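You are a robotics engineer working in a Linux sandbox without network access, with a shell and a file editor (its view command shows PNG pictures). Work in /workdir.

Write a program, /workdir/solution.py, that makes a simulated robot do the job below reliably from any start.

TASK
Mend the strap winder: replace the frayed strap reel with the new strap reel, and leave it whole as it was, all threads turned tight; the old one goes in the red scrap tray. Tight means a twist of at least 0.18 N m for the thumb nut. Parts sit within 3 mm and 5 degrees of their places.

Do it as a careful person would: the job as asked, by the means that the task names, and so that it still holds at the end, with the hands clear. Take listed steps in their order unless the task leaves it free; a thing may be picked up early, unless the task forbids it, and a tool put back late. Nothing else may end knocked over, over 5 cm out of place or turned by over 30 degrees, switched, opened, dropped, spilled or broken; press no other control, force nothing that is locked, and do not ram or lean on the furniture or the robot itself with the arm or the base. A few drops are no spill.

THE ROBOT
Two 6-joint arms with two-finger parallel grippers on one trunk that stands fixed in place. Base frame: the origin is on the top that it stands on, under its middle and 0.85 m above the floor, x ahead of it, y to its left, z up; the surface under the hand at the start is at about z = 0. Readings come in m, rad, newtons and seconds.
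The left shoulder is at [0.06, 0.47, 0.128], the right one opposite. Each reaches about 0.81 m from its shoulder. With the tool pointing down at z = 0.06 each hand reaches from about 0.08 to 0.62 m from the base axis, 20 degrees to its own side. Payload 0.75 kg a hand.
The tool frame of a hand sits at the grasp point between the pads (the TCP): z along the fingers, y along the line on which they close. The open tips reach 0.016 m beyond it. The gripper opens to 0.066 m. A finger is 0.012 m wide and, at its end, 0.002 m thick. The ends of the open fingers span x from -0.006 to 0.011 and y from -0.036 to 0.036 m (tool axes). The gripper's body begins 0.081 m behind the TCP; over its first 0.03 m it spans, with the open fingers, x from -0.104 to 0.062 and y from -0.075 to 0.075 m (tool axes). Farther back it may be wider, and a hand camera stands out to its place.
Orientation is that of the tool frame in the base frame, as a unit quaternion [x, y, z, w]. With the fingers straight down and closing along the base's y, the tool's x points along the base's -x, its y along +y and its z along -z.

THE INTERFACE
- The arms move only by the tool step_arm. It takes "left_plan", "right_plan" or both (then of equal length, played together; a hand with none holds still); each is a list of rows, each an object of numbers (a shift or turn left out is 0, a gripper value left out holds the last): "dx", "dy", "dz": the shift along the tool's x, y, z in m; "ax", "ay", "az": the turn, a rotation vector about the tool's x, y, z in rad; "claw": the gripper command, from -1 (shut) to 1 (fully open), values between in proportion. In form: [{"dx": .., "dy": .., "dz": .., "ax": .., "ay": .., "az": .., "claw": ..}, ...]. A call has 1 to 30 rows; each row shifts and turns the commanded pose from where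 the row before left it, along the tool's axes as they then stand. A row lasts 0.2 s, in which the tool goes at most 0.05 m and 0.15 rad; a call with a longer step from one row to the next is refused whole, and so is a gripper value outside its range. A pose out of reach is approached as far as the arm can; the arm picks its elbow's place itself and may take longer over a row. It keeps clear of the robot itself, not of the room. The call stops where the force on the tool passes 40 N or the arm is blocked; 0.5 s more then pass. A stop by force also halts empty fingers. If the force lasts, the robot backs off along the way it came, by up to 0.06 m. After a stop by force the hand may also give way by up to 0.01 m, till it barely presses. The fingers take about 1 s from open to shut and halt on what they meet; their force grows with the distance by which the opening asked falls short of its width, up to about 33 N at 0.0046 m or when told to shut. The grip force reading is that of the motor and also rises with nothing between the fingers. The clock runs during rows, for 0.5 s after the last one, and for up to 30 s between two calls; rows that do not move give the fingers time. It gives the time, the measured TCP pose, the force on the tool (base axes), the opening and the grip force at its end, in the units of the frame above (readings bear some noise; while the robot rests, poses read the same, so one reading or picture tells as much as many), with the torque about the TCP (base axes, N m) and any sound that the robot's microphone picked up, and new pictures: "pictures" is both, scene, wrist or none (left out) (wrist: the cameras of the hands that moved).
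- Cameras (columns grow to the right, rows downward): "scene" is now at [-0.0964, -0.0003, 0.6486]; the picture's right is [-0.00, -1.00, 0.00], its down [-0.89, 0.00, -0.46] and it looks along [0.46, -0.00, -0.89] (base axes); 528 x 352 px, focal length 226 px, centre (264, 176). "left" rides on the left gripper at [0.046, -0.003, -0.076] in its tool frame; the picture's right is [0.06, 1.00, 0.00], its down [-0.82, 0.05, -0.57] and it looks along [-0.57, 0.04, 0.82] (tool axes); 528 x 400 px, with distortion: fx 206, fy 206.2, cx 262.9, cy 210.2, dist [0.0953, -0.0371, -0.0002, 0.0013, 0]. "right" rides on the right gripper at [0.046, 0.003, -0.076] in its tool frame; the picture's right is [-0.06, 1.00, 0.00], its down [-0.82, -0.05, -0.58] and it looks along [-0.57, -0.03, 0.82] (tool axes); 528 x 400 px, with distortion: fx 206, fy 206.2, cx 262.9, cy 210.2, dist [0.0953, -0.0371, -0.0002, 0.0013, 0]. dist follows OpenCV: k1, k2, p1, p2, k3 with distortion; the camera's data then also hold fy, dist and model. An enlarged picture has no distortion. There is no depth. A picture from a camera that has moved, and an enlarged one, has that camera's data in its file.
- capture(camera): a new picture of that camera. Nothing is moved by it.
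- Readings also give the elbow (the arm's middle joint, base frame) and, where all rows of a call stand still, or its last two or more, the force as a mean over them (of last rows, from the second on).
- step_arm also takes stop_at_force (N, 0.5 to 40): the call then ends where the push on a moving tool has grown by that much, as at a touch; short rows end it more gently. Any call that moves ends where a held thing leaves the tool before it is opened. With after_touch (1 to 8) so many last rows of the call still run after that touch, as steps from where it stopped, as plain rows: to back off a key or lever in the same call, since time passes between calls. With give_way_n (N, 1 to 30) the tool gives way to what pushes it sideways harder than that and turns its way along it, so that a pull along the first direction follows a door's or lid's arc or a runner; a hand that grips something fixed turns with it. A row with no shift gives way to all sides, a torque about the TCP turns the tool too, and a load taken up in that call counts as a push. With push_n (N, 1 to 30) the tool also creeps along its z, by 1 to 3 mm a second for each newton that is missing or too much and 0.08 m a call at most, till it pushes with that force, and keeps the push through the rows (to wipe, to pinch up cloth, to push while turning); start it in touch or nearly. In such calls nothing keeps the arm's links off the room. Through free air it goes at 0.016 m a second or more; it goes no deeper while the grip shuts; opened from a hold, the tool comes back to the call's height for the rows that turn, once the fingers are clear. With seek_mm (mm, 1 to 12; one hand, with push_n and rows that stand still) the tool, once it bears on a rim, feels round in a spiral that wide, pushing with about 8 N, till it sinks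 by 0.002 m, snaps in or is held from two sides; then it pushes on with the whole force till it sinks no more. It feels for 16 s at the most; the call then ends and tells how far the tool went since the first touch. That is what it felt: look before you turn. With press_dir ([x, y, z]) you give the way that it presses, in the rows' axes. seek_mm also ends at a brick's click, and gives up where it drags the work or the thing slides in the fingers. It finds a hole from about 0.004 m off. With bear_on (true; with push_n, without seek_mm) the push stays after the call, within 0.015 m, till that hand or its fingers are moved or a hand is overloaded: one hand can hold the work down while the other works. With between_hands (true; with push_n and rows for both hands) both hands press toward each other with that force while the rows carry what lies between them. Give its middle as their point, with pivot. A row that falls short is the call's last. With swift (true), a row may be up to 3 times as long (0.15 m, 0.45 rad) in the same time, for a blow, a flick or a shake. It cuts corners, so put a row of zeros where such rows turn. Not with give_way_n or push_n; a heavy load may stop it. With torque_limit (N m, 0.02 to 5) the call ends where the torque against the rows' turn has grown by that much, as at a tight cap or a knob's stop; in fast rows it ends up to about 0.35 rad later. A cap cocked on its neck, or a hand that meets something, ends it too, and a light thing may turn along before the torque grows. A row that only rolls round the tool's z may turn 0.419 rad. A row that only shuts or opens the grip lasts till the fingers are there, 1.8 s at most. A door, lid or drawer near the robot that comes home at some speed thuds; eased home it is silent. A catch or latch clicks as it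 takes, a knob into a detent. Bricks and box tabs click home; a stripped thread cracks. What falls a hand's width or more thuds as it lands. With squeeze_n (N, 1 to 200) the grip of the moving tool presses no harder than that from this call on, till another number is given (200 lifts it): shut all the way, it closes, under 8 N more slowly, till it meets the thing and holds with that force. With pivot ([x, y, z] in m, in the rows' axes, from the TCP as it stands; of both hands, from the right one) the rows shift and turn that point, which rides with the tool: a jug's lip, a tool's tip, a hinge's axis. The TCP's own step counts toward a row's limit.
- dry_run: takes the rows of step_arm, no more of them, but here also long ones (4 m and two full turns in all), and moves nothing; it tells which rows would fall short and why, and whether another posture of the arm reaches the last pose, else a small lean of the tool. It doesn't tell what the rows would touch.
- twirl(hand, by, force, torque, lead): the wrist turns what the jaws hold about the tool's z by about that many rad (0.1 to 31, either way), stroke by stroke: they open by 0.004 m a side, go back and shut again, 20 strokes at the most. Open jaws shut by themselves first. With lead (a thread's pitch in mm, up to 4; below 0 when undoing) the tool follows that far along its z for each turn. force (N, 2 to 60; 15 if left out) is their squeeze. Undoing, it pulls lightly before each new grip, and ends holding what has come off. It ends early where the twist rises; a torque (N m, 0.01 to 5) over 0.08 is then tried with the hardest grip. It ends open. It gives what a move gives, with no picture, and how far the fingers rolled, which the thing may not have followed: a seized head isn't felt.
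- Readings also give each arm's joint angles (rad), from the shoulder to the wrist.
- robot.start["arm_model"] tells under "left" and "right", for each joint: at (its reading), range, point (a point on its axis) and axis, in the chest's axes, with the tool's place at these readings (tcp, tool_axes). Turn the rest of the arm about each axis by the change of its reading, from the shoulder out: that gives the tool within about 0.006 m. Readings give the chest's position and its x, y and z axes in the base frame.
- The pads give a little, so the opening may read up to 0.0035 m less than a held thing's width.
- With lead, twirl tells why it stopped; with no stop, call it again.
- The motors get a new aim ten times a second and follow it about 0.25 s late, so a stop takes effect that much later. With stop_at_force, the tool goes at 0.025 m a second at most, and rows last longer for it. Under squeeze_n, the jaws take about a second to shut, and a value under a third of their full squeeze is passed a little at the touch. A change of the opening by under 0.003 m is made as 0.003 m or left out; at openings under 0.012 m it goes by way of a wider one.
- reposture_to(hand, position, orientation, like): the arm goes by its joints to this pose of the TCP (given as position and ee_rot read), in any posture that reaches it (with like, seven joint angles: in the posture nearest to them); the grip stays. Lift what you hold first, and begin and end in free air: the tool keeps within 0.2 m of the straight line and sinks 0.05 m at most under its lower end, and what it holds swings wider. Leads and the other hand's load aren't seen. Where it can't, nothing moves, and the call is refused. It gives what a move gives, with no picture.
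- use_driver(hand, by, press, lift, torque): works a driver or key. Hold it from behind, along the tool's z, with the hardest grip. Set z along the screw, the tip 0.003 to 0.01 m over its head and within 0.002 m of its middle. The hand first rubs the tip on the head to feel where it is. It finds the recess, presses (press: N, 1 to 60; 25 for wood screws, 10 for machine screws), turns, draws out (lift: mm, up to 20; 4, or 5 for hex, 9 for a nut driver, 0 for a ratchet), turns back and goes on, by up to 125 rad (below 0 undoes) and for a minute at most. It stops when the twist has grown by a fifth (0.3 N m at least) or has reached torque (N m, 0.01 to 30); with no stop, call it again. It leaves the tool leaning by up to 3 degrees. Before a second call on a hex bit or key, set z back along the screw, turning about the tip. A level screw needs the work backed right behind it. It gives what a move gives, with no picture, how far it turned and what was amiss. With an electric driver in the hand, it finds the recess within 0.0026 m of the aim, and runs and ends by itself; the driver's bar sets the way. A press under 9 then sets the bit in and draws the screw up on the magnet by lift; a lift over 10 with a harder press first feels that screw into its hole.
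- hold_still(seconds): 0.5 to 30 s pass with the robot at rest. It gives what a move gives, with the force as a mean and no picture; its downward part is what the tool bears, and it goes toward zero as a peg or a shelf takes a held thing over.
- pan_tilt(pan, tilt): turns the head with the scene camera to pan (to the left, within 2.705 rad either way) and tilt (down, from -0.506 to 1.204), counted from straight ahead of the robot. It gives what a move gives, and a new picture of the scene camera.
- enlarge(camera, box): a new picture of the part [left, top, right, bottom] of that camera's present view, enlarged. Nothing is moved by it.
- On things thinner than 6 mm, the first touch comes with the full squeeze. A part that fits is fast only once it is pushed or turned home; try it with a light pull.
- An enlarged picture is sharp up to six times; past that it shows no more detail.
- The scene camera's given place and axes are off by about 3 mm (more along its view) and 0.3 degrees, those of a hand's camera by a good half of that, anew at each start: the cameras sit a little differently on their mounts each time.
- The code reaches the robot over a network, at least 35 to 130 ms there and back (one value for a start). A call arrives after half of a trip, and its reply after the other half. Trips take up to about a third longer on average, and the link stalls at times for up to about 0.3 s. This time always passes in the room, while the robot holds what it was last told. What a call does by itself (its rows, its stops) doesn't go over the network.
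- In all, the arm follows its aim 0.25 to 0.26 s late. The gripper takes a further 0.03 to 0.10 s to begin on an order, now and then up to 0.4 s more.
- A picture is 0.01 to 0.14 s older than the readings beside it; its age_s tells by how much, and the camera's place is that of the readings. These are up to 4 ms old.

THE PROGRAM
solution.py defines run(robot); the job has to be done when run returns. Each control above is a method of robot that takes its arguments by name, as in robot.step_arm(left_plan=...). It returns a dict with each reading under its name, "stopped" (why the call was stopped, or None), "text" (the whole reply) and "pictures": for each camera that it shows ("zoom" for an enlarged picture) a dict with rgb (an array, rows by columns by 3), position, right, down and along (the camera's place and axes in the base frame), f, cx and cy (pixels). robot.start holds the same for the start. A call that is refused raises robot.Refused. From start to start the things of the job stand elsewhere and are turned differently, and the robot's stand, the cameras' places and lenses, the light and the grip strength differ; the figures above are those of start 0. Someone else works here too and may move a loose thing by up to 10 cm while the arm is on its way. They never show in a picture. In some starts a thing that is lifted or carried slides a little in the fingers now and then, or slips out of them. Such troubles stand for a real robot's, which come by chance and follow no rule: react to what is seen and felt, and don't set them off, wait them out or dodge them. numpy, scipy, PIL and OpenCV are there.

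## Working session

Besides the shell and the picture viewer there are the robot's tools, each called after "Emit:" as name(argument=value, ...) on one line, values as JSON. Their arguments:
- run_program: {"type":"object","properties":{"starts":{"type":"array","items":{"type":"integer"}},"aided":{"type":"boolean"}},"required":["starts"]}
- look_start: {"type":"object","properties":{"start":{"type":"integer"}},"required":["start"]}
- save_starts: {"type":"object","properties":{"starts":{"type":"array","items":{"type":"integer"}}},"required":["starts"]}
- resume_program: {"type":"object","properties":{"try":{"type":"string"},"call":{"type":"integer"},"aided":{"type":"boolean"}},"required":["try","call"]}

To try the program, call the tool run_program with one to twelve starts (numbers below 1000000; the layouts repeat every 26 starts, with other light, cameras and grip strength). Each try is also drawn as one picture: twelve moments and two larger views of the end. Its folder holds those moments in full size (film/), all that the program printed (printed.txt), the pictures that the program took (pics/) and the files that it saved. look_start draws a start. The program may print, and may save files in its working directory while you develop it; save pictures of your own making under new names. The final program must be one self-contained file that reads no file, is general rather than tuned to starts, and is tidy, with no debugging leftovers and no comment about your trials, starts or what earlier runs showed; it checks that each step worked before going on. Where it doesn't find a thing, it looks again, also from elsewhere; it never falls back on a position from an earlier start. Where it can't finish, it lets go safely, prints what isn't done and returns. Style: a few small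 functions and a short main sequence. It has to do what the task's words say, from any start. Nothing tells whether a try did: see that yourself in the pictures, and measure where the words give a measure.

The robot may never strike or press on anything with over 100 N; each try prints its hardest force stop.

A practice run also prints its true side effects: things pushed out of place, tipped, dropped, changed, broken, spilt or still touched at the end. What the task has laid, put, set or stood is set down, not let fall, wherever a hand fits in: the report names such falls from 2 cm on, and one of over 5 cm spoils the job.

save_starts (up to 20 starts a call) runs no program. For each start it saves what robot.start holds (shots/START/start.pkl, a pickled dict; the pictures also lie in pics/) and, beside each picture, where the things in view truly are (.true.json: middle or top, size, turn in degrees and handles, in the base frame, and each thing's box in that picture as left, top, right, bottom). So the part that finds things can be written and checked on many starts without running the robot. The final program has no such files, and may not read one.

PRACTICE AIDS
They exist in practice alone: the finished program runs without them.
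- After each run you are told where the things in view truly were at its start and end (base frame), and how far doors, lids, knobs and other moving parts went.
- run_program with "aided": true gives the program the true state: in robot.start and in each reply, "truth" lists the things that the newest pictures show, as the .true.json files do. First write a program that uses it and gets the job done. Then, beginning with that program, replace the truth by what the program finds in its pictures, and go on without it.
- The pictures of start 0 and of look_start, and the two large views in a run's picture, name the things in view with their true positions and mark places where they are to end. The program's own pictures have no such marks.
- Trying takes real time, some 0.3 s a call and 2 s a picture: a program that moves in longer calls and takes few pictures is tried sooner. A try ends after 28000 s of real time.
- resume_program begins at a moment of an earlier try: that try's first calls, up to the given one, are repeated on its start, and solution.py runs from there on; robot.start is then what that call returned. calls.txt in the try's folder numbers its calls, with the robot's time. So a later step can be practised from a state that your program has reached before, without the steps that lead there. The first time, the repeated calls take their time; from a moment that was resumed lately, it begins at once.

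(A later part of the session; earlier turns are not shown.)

Emit:
run_program(starts=[16], aided=true)

```text
start 16: the program ran to its end; ended at 400 s after 297 calls; force stops 0; side effects: winder nut is still touched; picture: runs/015_start16/film.png
truly, at the start (base frame, m): new strap reel middle [0.36, -0.204, 0.027], turned -36.0 degrees; winder cover middle [0.363, -0.03, 0.056], turned -90.0 degrees; thumb nut middle [0.363, -0.011, 0.076], turned -90.0 degrees; red scrap tray top [0.395, 0.17, 0.013], turned -90.0 degrees; stain spray trigger middle [0.503, 0.153, 0.183], turned to -0.0 degrees (shut 0.0, open 18.0); scrap tray middle [0.395, 0.17, 0.02], turned -90.0 degrees; winder case middle [0.363, -0.03, 0.045], turned -90.0 degrees; stain spray middle [0.535, 0.158, 0.118], turned -170.0 degrees; winder board middle [0.333, -0.03, 0.012], turned -90.0 degrees; rechargeable battery middle [0.498, -0.16, 0.025], turned -90.0 degrees; rechargeable battery middle [0.498, -0.22, 0.025], turned -90.0 degrees; rechargeable battery middle [0.51, -0.19, 0.025], turned -90.0 degrees; rechargeable battery middle [0.51, -0.13, 0.025], turned -90.0 degrees; grater drum middle [0.38, -0.43, 0.135], turned to 0.0 degrees (shut 0.0, open 360.0); soap flaker crank middle [0.293, -0.43, 0.098], turned to 0.0 degrees (shut 0.0, open 360.0); sprayer pump handle middle [0.63, 0.02, 0.241], slid to 0.0 (shut 0.0, open 0.09)
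truly, at the end (base frame, m): new strap reel middle [0.363, -0.011, 0.031], turned -36.0 degrees; winder cover middle [0.363, -0.031, 0.056], turned -89.0 degrees; thumb nut middle [0.357, -0.011, 0.089], turned 48.0 degrees; frayed strap reel middle [0.395, 0.169, 0.031], turned -89.0 degrees; red scrap tray top [0.395, 0.17, 0.013], turned -90.0 degrees; winder case middle [0.363, -0.03, 0.045], turned -90.0 degrees; winder board middle [0.333, -0.03, 0.012], turned -90.0 degrees; scrap tray middle [0.395, 0.17, 0.02], turned -90.0 degrees; rechargeable battery middle [0.51, -0.13, 0.025], turned -90.0 degrees; rechargeable battery middle [0.498, -0.16, 0.025], turned -90.0 degrees; stain spray trigger middle [0.503, 0.153, 0.183], turned to -0.0 degrees (shut 0.0, open 18.0); rechargeable battery middle [0.51, -0.19, 0.025], turned -90.0 degrees; stain spray middle [0.535, 0.158, 0.118], turned -170.0 degrees; rechargeable battery middle [0.498, -0.22, 0.025], turned -90.0 degrees; pressure sprayer middle [0.63, 0.013, 0.105], turned 90.0 degrees; sprayer trigger button middle [0.63, -0.038, 0.21], slid to -0.0 (shut 0.0, open 0.004)
truly, parts that move: stain spray trigger turns from 0 (shut) to 18 (open) degrees: -0 at the start, -0 to -0 on the way, -0 at the end; grater drum turns from 0 (shut) to 360 (open) degrees: 0 at the start, 0 to 0 on the way, 0 at the end; soap flaker crank turns from 0 (shut) to 360 (open) degrees: 0 at the start, 0 to 0 on the way, 0 at the end; sprayer pump handle slides from 0 (shut) to 90 (open) mm: 0 at the start, 0 to 0 on the way, 0 at the end; flake drawer slides from 0 (shut) to 80 (open) mm: 0 at the start, 0 to 0 on the way, 0 at the end; sprayer trigger button slides from 0 (shut) to 4 (open) mm: -0 at the start, -0 to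 -0 on the way, -0 at the end; first charger contact slides from 0 (shut) to 4 (open) mm: -0 at the start, -0 to -0 on the way, -0 at the end; charger lid turns from 0 (shut) to 100 (open) degrees: -0 at the start, -0 to -0 on the way, -0 at the end
ne 834, in <lambda>
    transfer(bench, hand, bench.nut, lambda: slip_over_stud(bench, hand))
                                             ~~~~~~~~~~~~~~^^^^^^^^^^^^^
  File "solution.py", line 884, in g
    r = f(*a, **k)
  File "solution.py", line 716, in slip_over_stud
    raise Trouble(f'the {hand.load.name} did not go over the stud')
<run_path>.Trouble: the thumb nut did not go over the stud
```

```bash
cd /workdir && awk '/scrap $/{f=1} f' runs/015_start16/trace.txt | sed 's/  */ /g' | cut -c1-150 | head -175
```

```text
 117 183.7 scrap 
 118 187.4 mv r [ 200. -350. 250.] err [-2.3 -2.1 0.3] [ 1.7 -0.4 -0. ] F [-0.3 1.9 2.1] gap 0.0515
 118 187.4 calibrate left scrap tray
 119 190.6 mv l [388.8 170.7 160. ] err [-0.6 0.9 -7.9] [ 1.1 1. -0.2] F [-3.7 3.6 -1.4] gap 0.0661
 120 190.6 see align TRAY q1.00 s0.88 at [400.4 177.6 8. ] d [ 1.6 6.9 -1. ] rot [ 2.3 -0.9 0.9] true [395. 170. 9.] y-90.0 t0 
 121 191.8 mv l [398.8 170.7 137. ] err [ 0.4 -2. 1.3] [-0.5 -0.5 -0.1] F [-0.3 -0.3 1.5] gap 0.0661
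 122 191.8 see align TRAY q1.00 s0.88 at [399. 170. 9.2] d [ 0.1 -0.7 0.2] rot [-0. -0.2 -0.1] true [395. 170. 9.] y-90.0 t0 
 122 191.8 pick left frayed reel
 123 194.7 mv l [234.6 -6.9 137. ] err [-2.5 1.3 -1.4] [ 0.5 -0.4 -0.3] F [-2.5 6.5 -2.6] gap 0.0661
 124 194.7 see sight OLD_REEL q0.98 s1.00 at [240.4 -6.8 10.4] d [5.8 0. 1.8] rot [-0.7 -0.6 0. ] true [234. -6. 9.] y-89.0 t0 
 126 197.7 mv l [237.9 -6.8 74.4] err [ 2.5 -2. 1.8] [-0.3 0.1 0.2] F [ 0. -0.9 1.4] gap 0.0529
 127 197.7 see sight OLD_REEL q0.91 s0.88 at [238.6 -5.7 9.7] d [-1.8 1.2 -0.8] rot [ 0.1 0.2 -0. ] true [234. -6. 9.] y-89.0 t0 
 128 199.7 mv l [236.1 -5.7 49.7] err [1.1 1.2 0. ] [ 0.2 -0.2 0.2] F [-0.5 -0.6 1.9] gap 0.0529
 129 200.6 mv l [236.1 -5.7 49.7] err [-0.8 0.4 -1.1] [-0.1 0.3 0.1] F [-1.1 2.6 3.1] gap 0.0529
 130 201.8 shut 0.0314 32.7 Mz 0.07 at [234.8 -5.8 48.4]
 130 201.8 set_down left [398.8 170.7 13. ]
 130 201.8 carry left [398.8 170.7 13. ] 
 131 204.1 mv l [234.8 -5.8 137. ] err [-1. 1.4 -7. ] [ 0.6 0.3 -0. ] F [ 0.1 -0.2 -4.5] gap 0.0314
 132 205.1 mv l [234.8 -5.8 137. ] err [-0.3 -0.8 4.9] [-0. 0.2 -0.2] F [-0.1 1.8 -3.5] gap 0.0314
 133 207.8 mv l [395.1 170.6 137. ] err [ 2. -1.3 -3.5] [-0.6 0.6 -0. ] F [ 4.1 -4.3 -1.2] gap 0.0314
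 134 207.8 see inspect OLD_REEL q0.91 s0.68 at [399.9 169. 95.5] d [-0.5 -0.1 0.7] rot [-0.7 -0.5 0. ] true [397. 168. 95.] y-89.0 t1 
 135 209.6 mv l [396. 170.2 86. ] err [-0.9 0.4 0.7] [-0.2 -0.1 -0. ] F [-0.5 0.3 -0.8] gap 0.0314
 135 209.6 lower left [398.8 170.7 13. ] 
 136 211.4 mv l [396. 170.2 74.7] err [ 0.7 -1.5 1.5] [-0.3 -0.1 -0.1] F [0.3 0.9 0.2] gap 0.0314
 137 213.2 mv l [396. 170.2 64.2] err [0.1 0.2 0.6] [ 0.1 -0.1 -0.1] F [ 1. -1.3 1. ] gap 0.0314
 138 214.7 mv l [396. 170.2 54. ] err [-0.5 0.7 -0.4] [ 0.1 -0.1 -0.1] F [1.3 0.2 0.1] gap 0.0314
 139 215.9 mv l [396. 170.2 49.6] err [-0.8 -0.5 3.3] [-0.2 0. 0.1] F [0.1 0.6 0.2] gap 0.0314
 139 215.9 -> 1.9
 139 215.9 let_go left
 140 216.8 mv l [395.1 169.7 52.9] err [-0.1 0. -0.1] [0. 0. 0.] F [-0.6 0.5 0.3] gap 0.0314
 142 220.2 mv l [395.7 170.1 137. ] err [ 0.6 -1. -0.5] [0. 0. 0.5] F [-0.2 -0.3 -2.6] gap 0.0515
 143 223.3 mv l [200. 350. 250.] err [-2.3 2.7 2.3] [-1. -1. -0.2] F [ 1.9 -2.5 2.2] gap 0.0515
 143 223.3 pick right new reel
 144 226.1 mv r [ 361.2 -208.6 137. ] err [-0.9 -1.2 -7. ] [-0.5 0.5 -0.2] F [-2.5 -3.2 -0.4] gap 0.0515
 145 226.1 see sight NEW_REEL q0.98 s0.98 at [ 363. -205.2 10.3] d [1.8 3.4 1.3] rot [ 0.1 -0.6 -0. ] true [ 360. -204. 9.] y-36.0 t0 
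 147 228.7 mv r [ 365.5 -205.2 74.3] err [1.2 0.9 2.1] [-0.3 0.2 -0.2] F [0.6 0.1 0.9] gap 0.0515
 148 228.7 see sight NEW_REEL q0.95 s0.88 at [ 363. -205.7 9.3] d [-0.1 -0.5 -1. ] rot [-0. -0.3 -0. ] true [ 360. -204. 9.] y-36.0 t0 
 149 230.6 mv r [ 365.5 -205.7 49.3] err [-0.1 0.2 1.4] [-0.1 -0.3 0.4] F [1. 0.2 1.6] gap 0.0515
 150 231.8 shut 0.0311 32.7 Mz 0.07 at [ 366. -204.9 50.2]
 150 231.8 fit right
 150 231.8 slip_over_stud right
 150 231.8 carry right [364.8 -13.2 80.5] 
 151 234.2 mv r [ 366. -204.9 137. ] err [-2. -0.4 -4.5] [-0.2 0.7 0.2] F [ 0.9 -0.9 -3.7] gap 0.0311
 152 236.5 mv r [367.8 -12.4 137. ] err [ 0.8 1.2 -0.2] [-0.5 -0.5 -0.1] F [-4.9 -7.5 -3.3] gap 0.0311
 153 236.5 see inspect NEW_REEL q0.97 s0.70 at [366.8 -12.1 95.6] d [ 0.9 0.4 -0.2] rot [ 0.3 -1.3 0. ] true [365. -10. 95.] y-37.0 t2 
 154 237.8 mv r [367.9 -12.6 129.6] err [ 1.1 1. -0.1] [ 0.5 -0.4 -0.1] F [-1.4 -1.3 -0.5] gap 0.0311
 155 237.8 see inspect NEW_REEL q0.97 s0.70 at [365.9 -12.2 88.8] d [-0.3 -0.3 0.4] rot [-0.1 0.1 -0. ] true [364. -10. 88.] y-37.0 t0 
 155 237.8 see align OPEN_CASE q0.83 s0.48 at [364.6 -13.4 8.8] d [-0.2 -0.2 -0.2] rot [-0.2 -0. 0.4] true [363. -12. 9.] y-90.0 t0 
 156 239.3 mv r [368.2 -12.4 125.2] err [-0.9 -1.8 -3. ] [-0.1 0.4 0.1] F [-4.1 -4.5 -2.3] gap 0.0311
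 157 240.3 mv r [368.2 -12.4 125.2] err [0.7 1.2 4.1] [ 0.8 -0.2 0.1] F [-4.4 -7. -3.6] gap 0.0311
 158 241.4 mv r [368.2 -12.4 125.2] err [1.4 0.6 3.5] [ 0.6 -0.2 -0.3] F [ 0.3 -0.3 -1.2] gap 0.0311
 159 242.4 mv r [368.2 -12.4 125.2] err [ 0.1 -1.5 -3.8] [-0.2 0.3 0.1] F [ 2.1 2.3 -0.4] gap 0.0311
 160 243.6 mv r [368.2 -12.4 125.2] err [-0.2 -0.4 1.1] [0.1 0. 0.1] F [-4. -7. -3.3] gap 0.0311
 160 243.6 lower right [364.8 -13.2 74.5] 4
 161 244.9 mv r [368.2 -12.4 118.2] err [0.3 0.6 1.4] [-0. -0.1 -0.2] F [ 1.5 2.2 -0.6] gap 0.0311
 162 246.1 mv r [368.2 -12.4 115.6] err [-0.1 0.2 -1.4] [-0.2 0.1 -0.1] F [2. 1.8 0.1] gap 0.0311
 163 247.2 mv r [368.2 -12.4 110.2] err [-0.3 -0.1 -1.4] [-0.3 0.1 -0.1] F [ 2.1 2.5 -1.1] gap 0.0311
 164 248.4 mv r [368.2 -12.4 104.8] err [-0.1 0.1 0.4] [-0.2 0.1 -0.1] F [1.9 2.5 0.1] gap 0.0311
 164 248.4 -> -10.0
 164 248.4 lower right [364.8 -13.2 13. ] 
 165 250.0 mv r [368.2 -12.4 93.2] err [-0.1 0.3 -1.2] [-0.2 0.1 0. ] F [ 2.2 3.7 -0.2] gap 0.0311
 166 251.5 mv r [368.2 -12.4 80. ] err [0.2 0.3 1.5] [-0.2 0. 0. ] F [ 2.8 1.6 -0.6] gap 0.0311
 167 253.1 mv r [368.2 -12.4 69.5] err [0. 0.2 0.6] [-0.1 -0.1 0. ] F [ 2.6 2.2 -0.3] gap 0.0311
 168 254.7 mv r [368.2 -12.4 58.1] err [-0.3 -0.3 -1.6] [ 0.1 -0.3 0.3] F [ 1.9 2.8 -0.5] gap 0.0311
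 169 255.8 mv r [368.2 -12.4 52.5] err [0.1 0.2 1.7] [ 0.3 -0.5 -0.1] F [4. 4.3 4.1] gap 0.0311
 170 257.0 mv r [368.2 -12.4 50.1] err [0.2 0.2 3.9] [ 0.2 -0.4 0. ] F [-3.9 -6.7 3.8] gap 0.0311
 170 257.0 -> 0.4
 170 257.0 let_go right
 171 257.9 mv r [368.4 -12.2 54.1] err [0.1 0.1 0. ] [-0. 0. 0.1] F [-3. -5.9 0.8] gap 0.0311
 173 261.1 mv r [368.3 -12.2 137. ] err [-1. -0.3 -2.8] [-0.2 0.3 -0. ] F [-4.4 -6.7 -2.2] gap 0.051
 174 261.1 see align OPEN_CASE q0.97 s0.76 at [364.8 -12.9 9.3] d [0.1 0.3 0.3] rot [0.2 0. 0. ] true [363. -12. 9.] y-90.0 t0 
 174 261.1 see sight NEW_REEL q0.88 s1.00 at [364.8 -12.4 13.8] d [-0.6 0.4 0.4] rot [-0.4 -0.3 -0. ] true [363. -11. 13.] y-36.0 t0 
 174 261.1 pick right cover
 175 263.8 mv r [ 223.9 -126.9 137. ] err [-1.1 1. -0.2] [ 0.3 -0.4 -0.1] F [1.6 4.1 0.8] gap 0.051
 176 263.8 see sight COVER q1.00 s0.87 at [ 221. -132. 9.3] d [-2.9 -5.2 0.9] rot [-0.4 0.4 0.4] true [ 223. -131. 9.] y-89.0 t0 
 178 267.0 mv r [ 223.5 -132. 61.8] err [-0.6 -0.2 -0.3] [-0. -0.1 0.2] F [-0.8 0.3 1.1] gap 0.065
 179 267.0 see sight COVER q1.00 s0.75 at [ 222.7 -131.8 8.6] d [ 1.8 0.2 -0.7] rot [-0.3 -0.1 -0.5] true [ 223. -131. 9.] y-89.0 t0 
 180 269.0 mv r [ 225.2 -131.9 37.1] err [ 0.6 -0.6 0.4] [ 0.1 -0.1 0.2] F [-0.5 0.2 1.2] gap 0.065
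 181 270.6 shut 0.0431 33.0 Mz 0.11 at [ 225.4 -132.7 36.6]
 181 270.6 fit right
 181 270.6 slip_over_stud right
 181 270.6 carry right [364.8 -13.2 80.5] 
 182 273.2 mv r [ 225.4 -132.7 137. ] err [-0.6 -0.7 -1.2] [ 0. 0.1 -0. ] F [ 1.6 0.5 -2.6] gap 0.0431
 183 275.6 mv r [367.4 -14.2 137. ] err [ 0.3 1. -2.2] [-0.2 0.6 -0.3] F [-4.7 -5.9 -1.8] gap 0.0431
 184 275.6 see inspect COVER q1.00 s0.58 at [365.4 -13.8 107.3] d [ 0.6 -1.5 0.5] rot [-0. -0.1 0. ] true [364. -12. 107.] y-90.0 t1 
 185 277.1 mv r [366.8 -12.7 116. ] err [ 1.1 -0.4 -3.2] [-0.4 0.1 0.4] F [ 3.6 4.2 -0.8] gap 0.0431
 186 277.1 see inspect COVER q1.00 s0.58 at [366. -13.9 84.8] d [ 0.2 -0.1 -0.5] rot [-0.2 -0. -0.1] true [364. -12. 85.] y-89.0 t1 
 187 278.3 mv r [366.6 -12.8 112.5] err [-0.7 1.3 -1. ] [ 0.3 0.3 -0.2] F [5.6 7.4 0.4] gap 0.0431
 188 279.3 mv r [366.6 -12.8 112.5] err [-1. -0.8 -0.6] [-0.3 0.3 0. ] F [ 2.4 4.3 -0.7] gap 0.0431
 189 280.2 mv r [366.6 -12.8 112.5] err [ 0.9 -0. -0.5] [-0.1 -0.4 0.3] F [ 3.4 4.3 -1.5] gap 0.0431
 190 281.2 mv r [366.6 -12.8 112.5] err [ 0.1 -0.2 -1.1] [-0.2 -0.2 -0.3] F [4.7 6.8 0.7] gap 0.0431
 190 281.2 lower right [364.8 -13.2 74.5] 4
 191 282.4 mv r [366.6 -12.8 105.5] err [-0.2 0.4 3. ] [ 0.1 -0. -0.1] F [4. 4.7 0. ] gap 0.0431
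 192 283.5 mv r [366.6 -12.8 104.5] err [-0.5 0.2 2.6] [ 0.1 -0. -0.1] F [3.4 6. 0.7] gap 0.0431
 193 284.7 mv r [366.6 -12.8 103.1] err [-0.5 -0.1 -0.6] [-0. -0. 0.1] F [4.7 6.5 0.1] gap 0.0431
 194 285.9 mv r [366.6 -12.8 98.5] err [0.2 0.6 3.4] [ 0.2 -0.3 0. ] F [4.6 6.1 0. ] gap 0.0431
 194 285.9 -> -0.7
 194 285.9 lower right [364.8 -13.2 45. ] 
 195 287.4 mv r [366.6 -12.8 89.9] err [0.6 1.2 0.8] [ 0.4 -0.5 0.3] F [ 4.5 6.3 -0.5] gap 0.0431
 196 289.2 mv r [366.6 -12.8 78.7] err [-0.4 -0.4 1. ] [ 0.3 -0.3 -0.1] F [ 2.3 2.1 -1.4] gap 0.0431
 197 290.4 mv r [366.6 -12.8 75.7] err [0.1 0.1 4.8] [ 0.3 -0.4 0.1] F [-4. -5.9 -1.1] gap 0.0431
 197 290.4 -> 7.4
 197 290.4 lower right [364.8 -13.2 45. ] 
 198 291.5 mv r [366.6 -12.7 76. ] err [-0.3 -0.6 5.2] [ 0.1 -0.2 0.1] F [-3.1 -5.1 -1.8] gap 0.0431
 198 291.5 -> 8.1
 198 291.5 lower right [364.8 -13.2 45. ] 
 199 292.7 mv r [366.7 -12.8 76. ] err [0.3 0.1 7.8] [ 0.2 -0.3 0.3] F [-1.9 -1.6 -1.2] gap 0.0431
 199 292.7 -> 10.7
 199 292.7 lower right [364.8 -13.2 45. ] 
 200 294.1 mv r [366.6 -12.7 76. ] err [0.6 0.4 1.5] [ 0.5 -0.8 -0.3] F [3.7 5.2 6.2] gap 0.0431
 201 295.2 mv r [366.6 -12.7 73.5] err [0.3 0.4 4.4] [ 0.3 -0.4 0.1] F [-3.1 -4.8 -1.4] gap 0.0431
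 201 295.2 -> 4.8
 201 295.2 lower right [364.8 -13.2 45. ] 
 202 296.4 mv r [366.7 -12.9 73.9] err [ 0.4 -0.8 4.7] [-0.4 -0.2 1.3] F [2.4 1.8 0.9] gap 0.0431
 202 296.4 -> 5.5
 202 296.4 lower right [364.8 -13.2 45. ] 
 203 297.5 mv r [366.6 -12.8 74.6] err [-0.6 0.2 0.7] [0.2 0.1 0.4] F [3.1 3.2 1.1] gap 0.0431
 204 298.7 mv r [366.6 -12.8 71.3] err [0.2 0.1 1.8] [ 0.2 -0.2 0. ] F [2.4 2.4 3. ] gap 0.0431
 205 299.9 mv r [366.6 -12.8 69.1] err [0.2 0.1 3.7] [ 0.3 -0.4 0. ] F [3.3 6.9 6.4] gap 0.0431
 205 299.9 -> -0.3
 205 299.9 let_go right
 206 300.8 mv r [366.8 -12.7 72.8] err [-0.3 -0.7 0.1] [-0.2 0.1 -0.1] F [-2.9 -5. -0.9] gap 0.0431
 208 303.7 mv r [367.1 -12.3 137. ] err [-0.4 -0.7 1.7] [ 0.1 -0.1 -0.1] F [-4.6 -6.9 -2.7] gap 0.063
 208 303.7 pick right thumb nut
 209 306.3 mv r [150.7 -6.7 137. ] err [ 0. -0.7 -2.2] [ 0.2 -0.7 0.1] F [2. 6.3 0.8] gap 0.063
 210 306.3 see sight NUT q0.84 s1.00 at [147.5 -8.3 -3.9] d [-3.2 -1.6 -0.6] rot [ -0.3 -7.1 -11.3] true [148. -6. 0.] y50.0 t0 
 212 309.7 mv r [150. -8.3 41.1] err [2. 0.3 2.3] [-0. -0.3 -0.1] F [0. 1. 1.1] gap 0.054
 213 309.7 see sight NUT q0.95 s1.00 at [148.4 -7.3 -1.8] d [0.9 1. 2.1] rot [ 1.3 5.9 -12. ] true [148. -6. 0.] y50.0 t0 
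 214 311.7 mv r [150.9 -7.3 19.2] err [-0.1 0.4 -0.1] [-0. 0.3 0.3] F [-0.1 0.5 2.1] gap 0.054
 215 312.8 shut 0.0319 32.8 Mz 0.06 at [149.9 -8.9 16.7]
 215 312.8 slip_over_stud right
 215 312.8 carry right [364.8 -13.2 80.5] 
 216 315.8 mv r [149.9 -8.9 137. ] err [-0.5 -1.6 -2.2] [-0.2 0.1 -0.1] F [-0.1 -0.6 -2.2] gap 0.0319
 217 318.4 mv r [366.2 -14.9 137. ] err [1.1 0.8 0.2] [ 0.2 0.4 -0.2] F [-4.3 -7.2 -1.1] gap 0.0319
 218 318.4 see inspect NUT q0.99 s0.78 at [366.7 -14.6 117.4] d [ 1.1 -2.2 -1.3] rot [ -0.6 -1. -12.3] true [363. -13. 120.] y48.0 t1 
 219 320.1 mv r [365.5 -12.9 108.2] err [ 0.2 -0.1 -3.3] [-0.6 0.4 -0.1] F [1.9 2.7 2. ] gap 0.0319
 220 320.1 see inspect NUT q0.99 s0.78 at [365. -13.7 84.9] d [ 0.2 -0.1 -0.3] rot [ -0.6 -0.2 -12.6] true [361. -12. 87.] y48.0 t2 
 220 320.1 see align CLOSED_CASE q1.00 s0.61 at [364.3 -13.7 8.8] d [-0.5 -0.5 -0.2] rot [-0.2 -0.1 0.1] true [363. -12. 9.] y-90.0 t0 
 221 321.5 mv r [365.3 -12.9 104.5] err [-0.6 0.2 -3.4] [0. 0.1 0.3] F [4.5 7.3 0.5] gap 0.0319
 222 322.4 mv r [365.3 -12.9 104.5] err [0.3 0.6 4. ] [ 0.2 -0.1 0. ] F [ 1.8 3.6 -1.2] gap 0.0319
 223 323.4 mv r [365.3 -12.9 104.5] err [-0.4 -0.9 -2.6] [-0.2 0.1 -0.1] F [3.4 6.6 1.2] gap 0.0319
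 224 324.4 mv r [365.3 -12.9 104.5] err [-0.7 -1. 0.3] [-0.3 0.2 -0.1] F [-1.6 0. -2. ] gap 0.0319
 225 325.3 mv r [365.3 -12.9 104.5] err [1. 1.2 2.9] [ 0.4 -0.2 -0.1] F [-1. -1.7 -1.8] gap 0.0319
 225 325.3 lower right [364.8 -13.2 74.5] 4
 226 326.9 mv r [365.3 -12.9 97.5] err [-0.3 0.2 0.5] [ 0.4 -0. -0.2] F [3.9 5.5 2.6] gap 0.0319
 227 328.1 mv r [365.3 -12.9 94. ] err [-0.6 -0.3 4.3] [ 0.3 -0. 0.3] F [2.5 5.2 0.2] gap 0.0319
 227 328.1 -> 3.8
 228 329.2 mv r [365.3 -12.9 108.5] err [-1. -0.7 -0.4] [0.2 0.1 0.1] F [-1.8 -1.6 -1.8] gap 0.0319
 229 329.2 see inspect NUT q0.94 s0.78 at [363.9 -14. 88.2] d [ 0.2 -0.1 0.2] rot [ 0.1 -0.1 -12.7] true [360. -12. 90.] y48.0 t2 
 229 329.2 see align CLOSED_CASE q1.00 s0.62 at [364.8 -13.2 9.2] d [0. 0. 0.2] rot [ 0.2 0. -0.1] true [363. -12. 9.] y-90.0 t0 
 230 330.5 mv r [365.2 -12.8 104.3] err [0.7 0.8 4.6] [ 0.3 -0.7 0.1] F [ 2.2 1.2 -1.1] gap 0.0319
 231 331.7 mv r [365.2 -12.8 104.3] err [ 0. -0.8 6.7] [-0.1 -0.3 -0.2] F [-3. -2.9 -1.8] gap 0.0319
 232 332.8 mv r [365.2 -12.8 104.3] err [ 0.2 0.3 -0.2] [ 0.3 -0.4 0.2] F [1.9 3.1 0.3] gap 0.0319
 232 332.8 lower right [364.8 -13.2 74.5] 4
 233 334.2 mv r [365.2 -12.8 97.3] err [0.1 0.3 0.6] [ 0.3 -0.4 -0. ] F [4. 5.3 4.3] gap 0.0319
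 234 335.3 mv r [365.2 -12.8 93.9] err [ 0.2 -0. 4. ] [ 0.4 -0.5 -0.4] F [3.8 6.6 2.6] gap 0.0319
 234 335.3 -> 3.6
 235 336.5 mv r [365.2 -12.8 108.3] err [-0.8 -0.5 1.3] [ 0.1 -0.1 0.2] F [-5.5 -6.5 -1.6] gap 0.0319
 236 336.5 see inspect NUT q0.89 s0.77 at [363.7 -13.7 90.3] d [-0.3 0. 0.5] rot [ -0. -0.5 -12.7] true [359. -12. 92.] y48.0 t2 
 236 336.5 see align CLOSED_CASE q1.00 s0.59 at [364.7 -13.4 9.1] d [-0.1 -0.2 0.1] rot [-0. 0. 0.] true [363. -12. 9.] y-90.0 t0 
 237 338.0 mv r [365.7 -12.8 103.8] err [-0.7 1.5 2.7] [ 0.1 -0.3 0.2] F [-1.2 -2.5 -0.3] gap 0.0319
 238 338.9 mv r [365.7 -12.8 103.8] err [ 0.2 -0.8 -2.6] [-0.3 0.1 -0.2] F [0.5 1.2 2.1] gap 0.0319
 239 339.9 mv r [365.7 -12.8 103.8] err [-1.2 -0.7 -1.4] [-0.1 0.5 -0. ] F [-4.1 -5. -2.1] gap 0.0319
 240 340.8 mv r [365.7 -12.8 103.8] err [1. 0.8 0.8] [ 0.2 -0.1 -0. ] F [-4.3 -5.4 -2.1] gap 0.0319
 241 341.8 mv r [365.7 -12.8 103.8] err [-0.3 -0.2 -2.3] [-0.2 0.3 -0. ] F [1.5 3.3 0.7] gap 0.0319
 241 341.8 lower right [364.8 -13.2 74.5] 4
 242 343.0 mv r [365.7 -12.8 96.8] err [ 0.2 -0.1 1.2] [-0.3 0.4 -0. ] F [-0.5 -0.8 1.4] gap 0.0319
 243 344.1 mv r [365.7 -12.8 94. ] err [0.9 0.8 3.7] [ 0.2 0.2 -0. ] F [1. 1.9 9.7] gap 0.0319
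 243 344.1 -> 3.9
 244 345.3 mv r [366. -12.4 107.8] err [ 0.9 -0.3 -2. ] [0.1 0.2 0.1] F [-4.2 -6.6 -1.4] gap 0.0319
 245 345.3 see inspect NUT q0.97 s0.77 at [365.8 -13. 85.9] d [-0. 0.2 -0.6] rot [ -0.1 0.6 -12.8] true [362. -12. 88.] y48.0 t3 
 245 345.3 see align CLOSED_CASE q1.00 s0.62 at [364.9 -12.9 9.1] d [0.1 0.4 0.1] rot [ 0.1 -0.1 -0. ] true [363. -12. 9.] y-90.0 t0 
 246 346.6 mv r [365.8 -12.6 104.4] err [ 0.6 0.1 -6.7] [-0.6 0.3 0.1] F [6. 7.5 0. ] gap 0.0319
 247 347.7 mv r [365.8 -12.6 104.4] err [-0.1 -0.2 -0.8] [-0. -0.1 -0. ] F [ 4. 5.6 -0.7] gap 0.0319
 247 347.7 lower right [365.1 -12.8 74.5] 4
```

```bash
cd /workdir && ls && cat mk.sh && cat src/0head.py src/1vision.py src/1wshapes.py
```

```text
dbg.py
devlog.py
e1.py
e2.py
e3.py
e4.py
e5.py
e6.py
e7.py
e8.py
e9.py
final.py
kin0.py
m.py
mk.sh
pics
runs
shots
solution.py
src
start0
t1.py
t10.py
t11.py
t12.py
t13.py
t14.py
t15.py
t2.py
t3.py
t4.py
t5.py
t6.py
t7.py
t8.py
t9.py
v
vis0.py
vt.py
xlib.py
#!/bin/bash
cd /workdir && cat src/[0-9]*.py > final.py && cat final.py "$@" devlog.py > solution.py && python3 -c "exec(open('solution.py').read())" && wc -l final.py
"""Mends the strap winder: takes off nut and cover, swaps the reel, and closes it tight again.

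Things are found by matching their known outlines in the pictures. The same match against the
winder tells how far each hand truly is from where its motors read it.
"""
from itertools import product

import cv2
import numpy as np
from scipy.ndimage import gaussian_filter, map_coordinates
from scipy.optimize import least_squares
from scipy.spatial.transform import Rotation

UP = np.array([0.0, 0.0, 1.0])
DOWN = np.diag([-1.0, 1.0, -1.0])      # tool axes with the fingers straight down


class Trouble(Exception):
    """A step that could not be done."""


class Slipped(Trouble):
    """The fingers have lost what they held."""


def turn(vector):
    return Rotation.from_rotvec(vector).as_matrix()


def rotvec(matrix):
    return Rotation.from_matrix(matrix).as_rotvec()


def yawed(angle):
    return turn(UP * angle)


def at_height(point, z):
    return np.array([point[0], point[1], z])


def flat_distance(a, b):
    return float(np.hypot(a[0] - b[0], a[1] - b[1]))


# ---------------------------------------------------------------- seeing

GREY = np.array([1.0, 1.0, 1.0]) / 3
RED = np.array([0.6, -0.6, 0.0])


class Outline:
    """Edge points with their tangents.

    sign: +1 brighter outside, -1 darker outside, 0 either; wall: the height of a side of the
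    same colour below the edge, whose foot is what shows when that side faces the camera.
    """

    def __init__(self, points, tangents, sign, wall=0.0, tint=GREY):
        self.points, self.tangents, self.tint = points, tangents, tint
        self.signs, self.walls = sign + np.zeros(len(points)), wall + np.zeros(len(points))

    def __add__(self, other):
        return Outline(np.vstack([self.points, other.points]), np.vstack([self.tangents, other.tangents]),
                       np.r_[self.signs, other.signs], np.r_[self.walls, other.walls], self.tint)

    def seen_from(self, eye, most=1000):
        facing = ((eye - self.points) * np.cross(self.tangents, UP)).sum(1) > 0
        some = slice(None, None, 1 + len(self.points) // most)
        points = self.points - np.outer(self.walls * facing, UP)
        return Outline(points[some], self.tangents[some], self.signs[some], tint=self.tint)


def ring(radius, z, count, sign, wall=0.0, lobes=0, ripple=0.0):
    angles = (np.arange(count)[:, None] + 0.5) * 2 * np.pi / count
    out = np.c_[np.cos(angles), np.sin(angles), np.zeros(count)]
    tangents = np.cross(UP, out) - out * np.sin(lobes * angles) * lobes * ripple / radius
    return Outline(out * (radius + ripple * np.cos(lobes * angles)) + UP * z, tangents, sign, wall)


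def lines(ends, count, *style):
    """Straight edges between pairs of ends; the outside lies to the right of each, as the camera sees it."""
    starts, stops = ends[::2], ends[1::2]
    points = np.linspace(starts, stops, count, axis=1).reshape(-1, 3)
    return Outline(points, np.repeat((stops - starts) / np.linalg.norm(stops - starts, axis=1)[:, None], count, 0), *style)


def frame(x, y, corner, middle, count, *style):
    """The straight sides of a rectangle with half sizes x and y and rounded corners."""
    half = np.array([(x, corner - y, 0), (x, y - corner, 0), (x - corner, y, 0), (corner - x, y, 0)])
    return lines(np.vstack([half, -half]) + middle, count, *style)


class View:
    """A picture and the camera that took it."""

    def __init__(self, picture):
        self.rgb = picture['rgb'].astype(np.float32)
        self.position = np.array(picture['position'], float)
        self.axes = Rotation.from_matrix(np.c_[picture['right'], picture['down'], picture['along']]).as_matrix()
        self.focal = np.array([picture['f'], picture.get('fy', picture['f'])])
        self.centre = np.array([picture['cx'], picture['cy']]) - 0.5
        self.dist = np.array(picture.get('dist', np.zeros(5)), float)
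        self.clear = np.zeros(self.rgb.shape[:2], np.uint8)
        self.clear[3:-3, 3:-3] = 1
        self.smooth = gaussian_filter(self.rgb, (0.7, 0.7, 0))

    def project(self, points):
        local = (points - self.position) @ self.axes
        depth = np.maximum(local[..., 2], 1e-3)
        x, y = local[..., 0] / depth, local[..., 1] / depth
        r2 = np.minimum(x * x + y * y, 2.6)
        k1, k2, p1, p2 = self.dist[:4]
        gain = 1 + k1 * r2 + k2 * r2 * r2
        return np.stack([x * gain + 2 * p1 * x * y + p2 * (r2 + 2 * x * x),
                         y * gain + p1 * (r2 + 2 * y * y) + 2 * p2 * x * y], -1) * self.focal + self.centre

    def pixels_per_metre(self, point):
        return self.focal[0] / max((point - self.position) @ self.axes[:, 2], 0.05)

    def hide(self, points):
        """Leaves out what lies behind the body with these corners."""
        hull = [cv2.convexHull(np.clip(self.project(points), -5000, 5000).astype(np.int32))]
        cv2.fillPoly(self.clear, hull, 0)
        cv2.polylines(self.clear, hull, True, 0, int(self.focal[0] / 30))

    def sample(self, image, pixels):
        column = np.clip(pixels[..., 0] + 0.5, 0, image.shape[1] - 1).astype(int)
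        row = np.clip(pixels[..., 1] + 0.5, 0, image.shape[0] - 1).astype(int)
        return image[row, column]

    def trace(self, outline, position, axes):
        """Pixels of an outline and their outward normals; position may hold many candidates."""
        points = position[..., None, :] + outline.points @ axes.T
        pixels = self.project(points)
        along = self.project(points + 1e-3 * outline.tangents @ axes.T) - pixels
        along /= np.linalg.norm(along, axis=-1, keepdims=True) + 1e-9
        return pixels, along[..., ::-1] * [-1, 1]

    def edge_field(self, blur, tint):
        """For each pixel the direction of its edge, signed and unsigned, near length 1 where it is distinct."""
        down, right = np.gradient(gaussian_filter(np.log(self.rgb + 20), (blur, blur, 0)) * blur, axis=(0, 1))
        signed = np.stack([right @ tint, down @ tint], -1)
        unsigned = np.stack([(right ** 2 - down ** 2).mean(2), (2 * right * down).mean(2)], -1)
        size = np.linalg.norm(signed, axis=-1, keepdims=True) + 1e-9
        power = (right ** 2 + down ** 2).mean(2, keepdims=True) + 1e-12
        field = np.dstack([signed / size * np.tanh(size / 0.08), unsigned / power * np.tanh(np.sqrt(power) / 0.05)])
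        return field * self.clear[..., None]

    def edges(self, outline, pixels, normals, reach):
        """Offset along each normal to the likeliest edge, and that edge's contrast."""
        steps = np.arange(-reach - 1, reach + 1.01, 0.5)
        spots = pixels[:, None] + steps[:, None] * normals[:, None]
        profile = np.stack([map_coordinates(self.smooth[..., c], [spots[..., 1], spots[..., 0]], order=1, mode='nearest')
                            for c in range(3)], -1)
        slope = profile[:, 2:] - profile[:, :-2]
        signs = outline.signs[:, None]
        slope = np.where(signs == 0, np.sqrt((slope ** 2).mean(2)), signs * (slope @ outline.tint))
        low, mid, high, steps = slope[:, :-2], slope[:, 1:-1], slope[:, 2:], steps[2:-2]
        contrast = np.where((mid >= low) & (mid > high), mid, 0) / (profile[:, 2:-2].mean(2) + 20)
        best = np.argmax(np.sqrt(np.maximum(contrast, 0)) * np.exp(-(steps / reach) ** 2 / 2), axis=1)
        low, mid, high, contrast = (a[np.arange(len(best)), best] for a in (low, mid, high, contrast))
        return steps[best] + 0.25 * (low - high) / np.minimum(low - 2 * mid + high, -1e-6), contrast


class Match:
    """A fitted pose; quality is the share of the visible outline that lies on edges."""

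    def __init__(self, position, axes, quality, seen):
        self.position, self.axes, self.quality, self.seen = position, axes, quality, seen

    @property
    def merit(self):
        return self.quality * min(1.0, self.seen / 0.6)

    def __bool__(self):
        return bool(self.quality > 0.65 and self.seen > 0.25)


def refine(view, outline, position, axes, shift, tilt, yaw, reach):
    """Fits a pose to the edges within reach (m); shift, tilt and yaw are how far it may well be off."""
    outline = outline.seen_from((view.position - position) @ axes)
    spread = np.r_[shift, tilt, tilt, yaw] + 1e-7
    pose = lambda x: (position + x[:3] * spread[:3], axes @ turn(x[3:] * spread[3:]))
    scale = view.pixels_per_metre(position)
    slop = max(1.0, 0.0007 * scale)
    x = np.zeros(6)
    for pixel_reach in np.geomspace(max(reach * scale, 3 * slop), 2 * slop, 5):
        pixels, normals = view.trace(outline, *pose(x))
        offset, contrast = view.edges(outline, pixels, normals, pixel_reach)
        seen = view.sample(view.clear, pixels) > 0
        weight = seen * np.clip(contrast / 0.04, 0, 1)
        found = pixels + offset[:, None] * normals

        def errors(x):
            place, rot = pose(x)
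            return ((view.project(place + outline.points @ rot.T) - found) * normals).sum(1)

        bound = pixel_reach / 4
        x = least_squares(lambda x: np.r_[errors(x) * weight, 0.5 * x], x, loss='cauchy', f_scale=bound, max_nfev=15).x
    fits = seen & (contrast > 0.02) & (np.abs(errors(x)) < slop)
    return Match(*pose(x), fits.sum() / max(seen.sum(), 1), seen.mean())


def candidates(view, outline, positions, turns, step, count):
    """The best few distinct poses out of a grid of positions, step apart, and a list of turns."""
    field = view.edge_field(max(1.0, 0.5 * step * view.pixels_per_metre(positions.mean(0))), outline.tint)
    outline = outline.seen_from((view.position - positions.mean(0)) @ turns[0], most=70)
    scores = np.zeros((len(turns), len(positions)))
    for k, axes in enumerate(turns):
        for first in range(0, len(positions), 4000):
            pixels, normals = view.trace(outline, positions[first:first + 4000], axes)
            edge, nx, ny = view.sample(field, pixels), normals[..., 0], normals[..., 1]
            scores[k, first:first + 4000] = np.where(
                outline.signs == 0, edge[..., 2] * (nx * nx - ny * ny) + edge[..., 3] * 2 * nx * ny,
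                outline.signs * (edge[..., 0] * nx + edge[..., 1] * ny)).mean(1)
    best = []
    for _ in range(count):
        k, i = np.unravel_index(scores.argmax(), scores.shape)
        best.append((positions[i], turns[k]))
        scores[:, np.linalg.norm(positions - positions[i], axis=1) < 2.5 * step] = -1
    return best


def grid(centre, spans, step):
    ticks = [np.arange(-int(span / step), int(span / step) + 1) * step for span in spans]
    return centre + np.stack(np.meshgrid(*ticks), -1).reshape(-1, 3)




def search(view, outline, position, axes, spans, step, yaws=(0.0,), tilt=0.0, count=4):
    """The best match within spans (m) of a position, near one of the yaws; a span of 0 is held fixed."""
    poses = candidates(view, outline, grid(position, spans, step), [axes @ yawed(a) for a in yaws], step, count)
    shift, yaw = np.minimum(spans, 0.005), 0.1 if len(yaws) > 1 else 0.0
    return max((refine(view, outline, *pose, shift, tilt, yaw, 1.2 * step) for pose in poses), key=lambda m: m.merit)


# ---------------------------------------------------------------- the things and their shapes (m)

BOARD_TOP = 0.009
BOARD = np.array([[-0.163, -0.309], [0.103, 0.271]])    # its corners, from the winder's stud
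STUD_TIP = 0.0715                                       # above the board
PITCH, THREAD = 0.00125, 0.007                          # the nut's rise in one turn, and in all


BORE = ring(0.0056, 0.036, 14, 1)
NEW_REEL = ring(0.045, 0.022, 72, -1, 0.022) + ring(0.016, 0.036, 28, 1, 0.014) + BORE
OLD_REEL = ring(0.045, 0.022, 72, 0, 0.022) + ring(0.016, 0.036, 28, 0, 0.014) + BORE
NUT = ring(0.0164, 0.018, 72, 0, 0.018, lobes=12, ripple=0.0006) + ring(0.0044, 0.018, 20, 1)
COVER = frame(0.056, 0.075, 0.008, (0, -0.019, 0.010), 24, -1) + ring(0.0057, 0.022, 12, 1)
CLOSED_CASE = frame(0.056, 0.075, 0.008, (0, -0.019, 0.046), 24, -1)
OPEN_CASE = (frame(0.056, 0.075, 0.008, (0, -0.019, 0.042), 20, -1)
             + frame(0.052, 0.071, 0.005, (0, -0.019, 0.042), 20, 1))
TRAY = frame(0.0625, 0.07, 0.012, (0, 0, 0.022), 20, -1, 0.022, RED)

# In the tool's frame: the edges of an open fingertip, and the bulk of a finger that is shut.
TIP = np.array([(0.0113, 0.0436, 0.0), (0.0089, 0.035, 0.0144), (0.0077, 0.033, 0.016),
                (0.0006, 0.033, 0.016), (-0.0018, 0.033, 0.0136), (-0.0053, 0.033, -0.008)])
FINGERTIPS = lines(np.vstack([TIP, TIP[::-1] * [1, -1, 1]]), 10, 1)
FINGER = np.array([(0.0087, 0, 0.016), (0.0119, 0.013, -0.004), (0.021, 0.03, -0.03), (0.021, 0.12, -0.03),
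                   (-0.012, 0.12, -0.068), (-0.012, 0, -0.068), (-0.0079, 0, -0.024), (-0.0014, 0, 0.016)])


class Thing:
    """A thing of the job; its origin is at its foot, on its bore.

    room: half its footprint, with what the fingers need; middle: y of that footprint's middle;
    yaws: the turns to try in a match; width and grip: its width between the fingers, and the
    TCP's height over its foot; seat: the height of its foot over the board when it is fitted.
    """

    def __init__(self, name, outline, room, middle=0.0, yaws=(0.0,), keyed=False, width=0.0, grip=0.0, seat=0.0):
        self.name, self.outline, self.room, self.middle = name, outline, np.array(room), middle
        self.yaws, self.keyed, self.width, self.grip, self.seat = np.array(yaws), keyed, width, grip, seat
        self.position, self.axes = None, np.eye(3)
```

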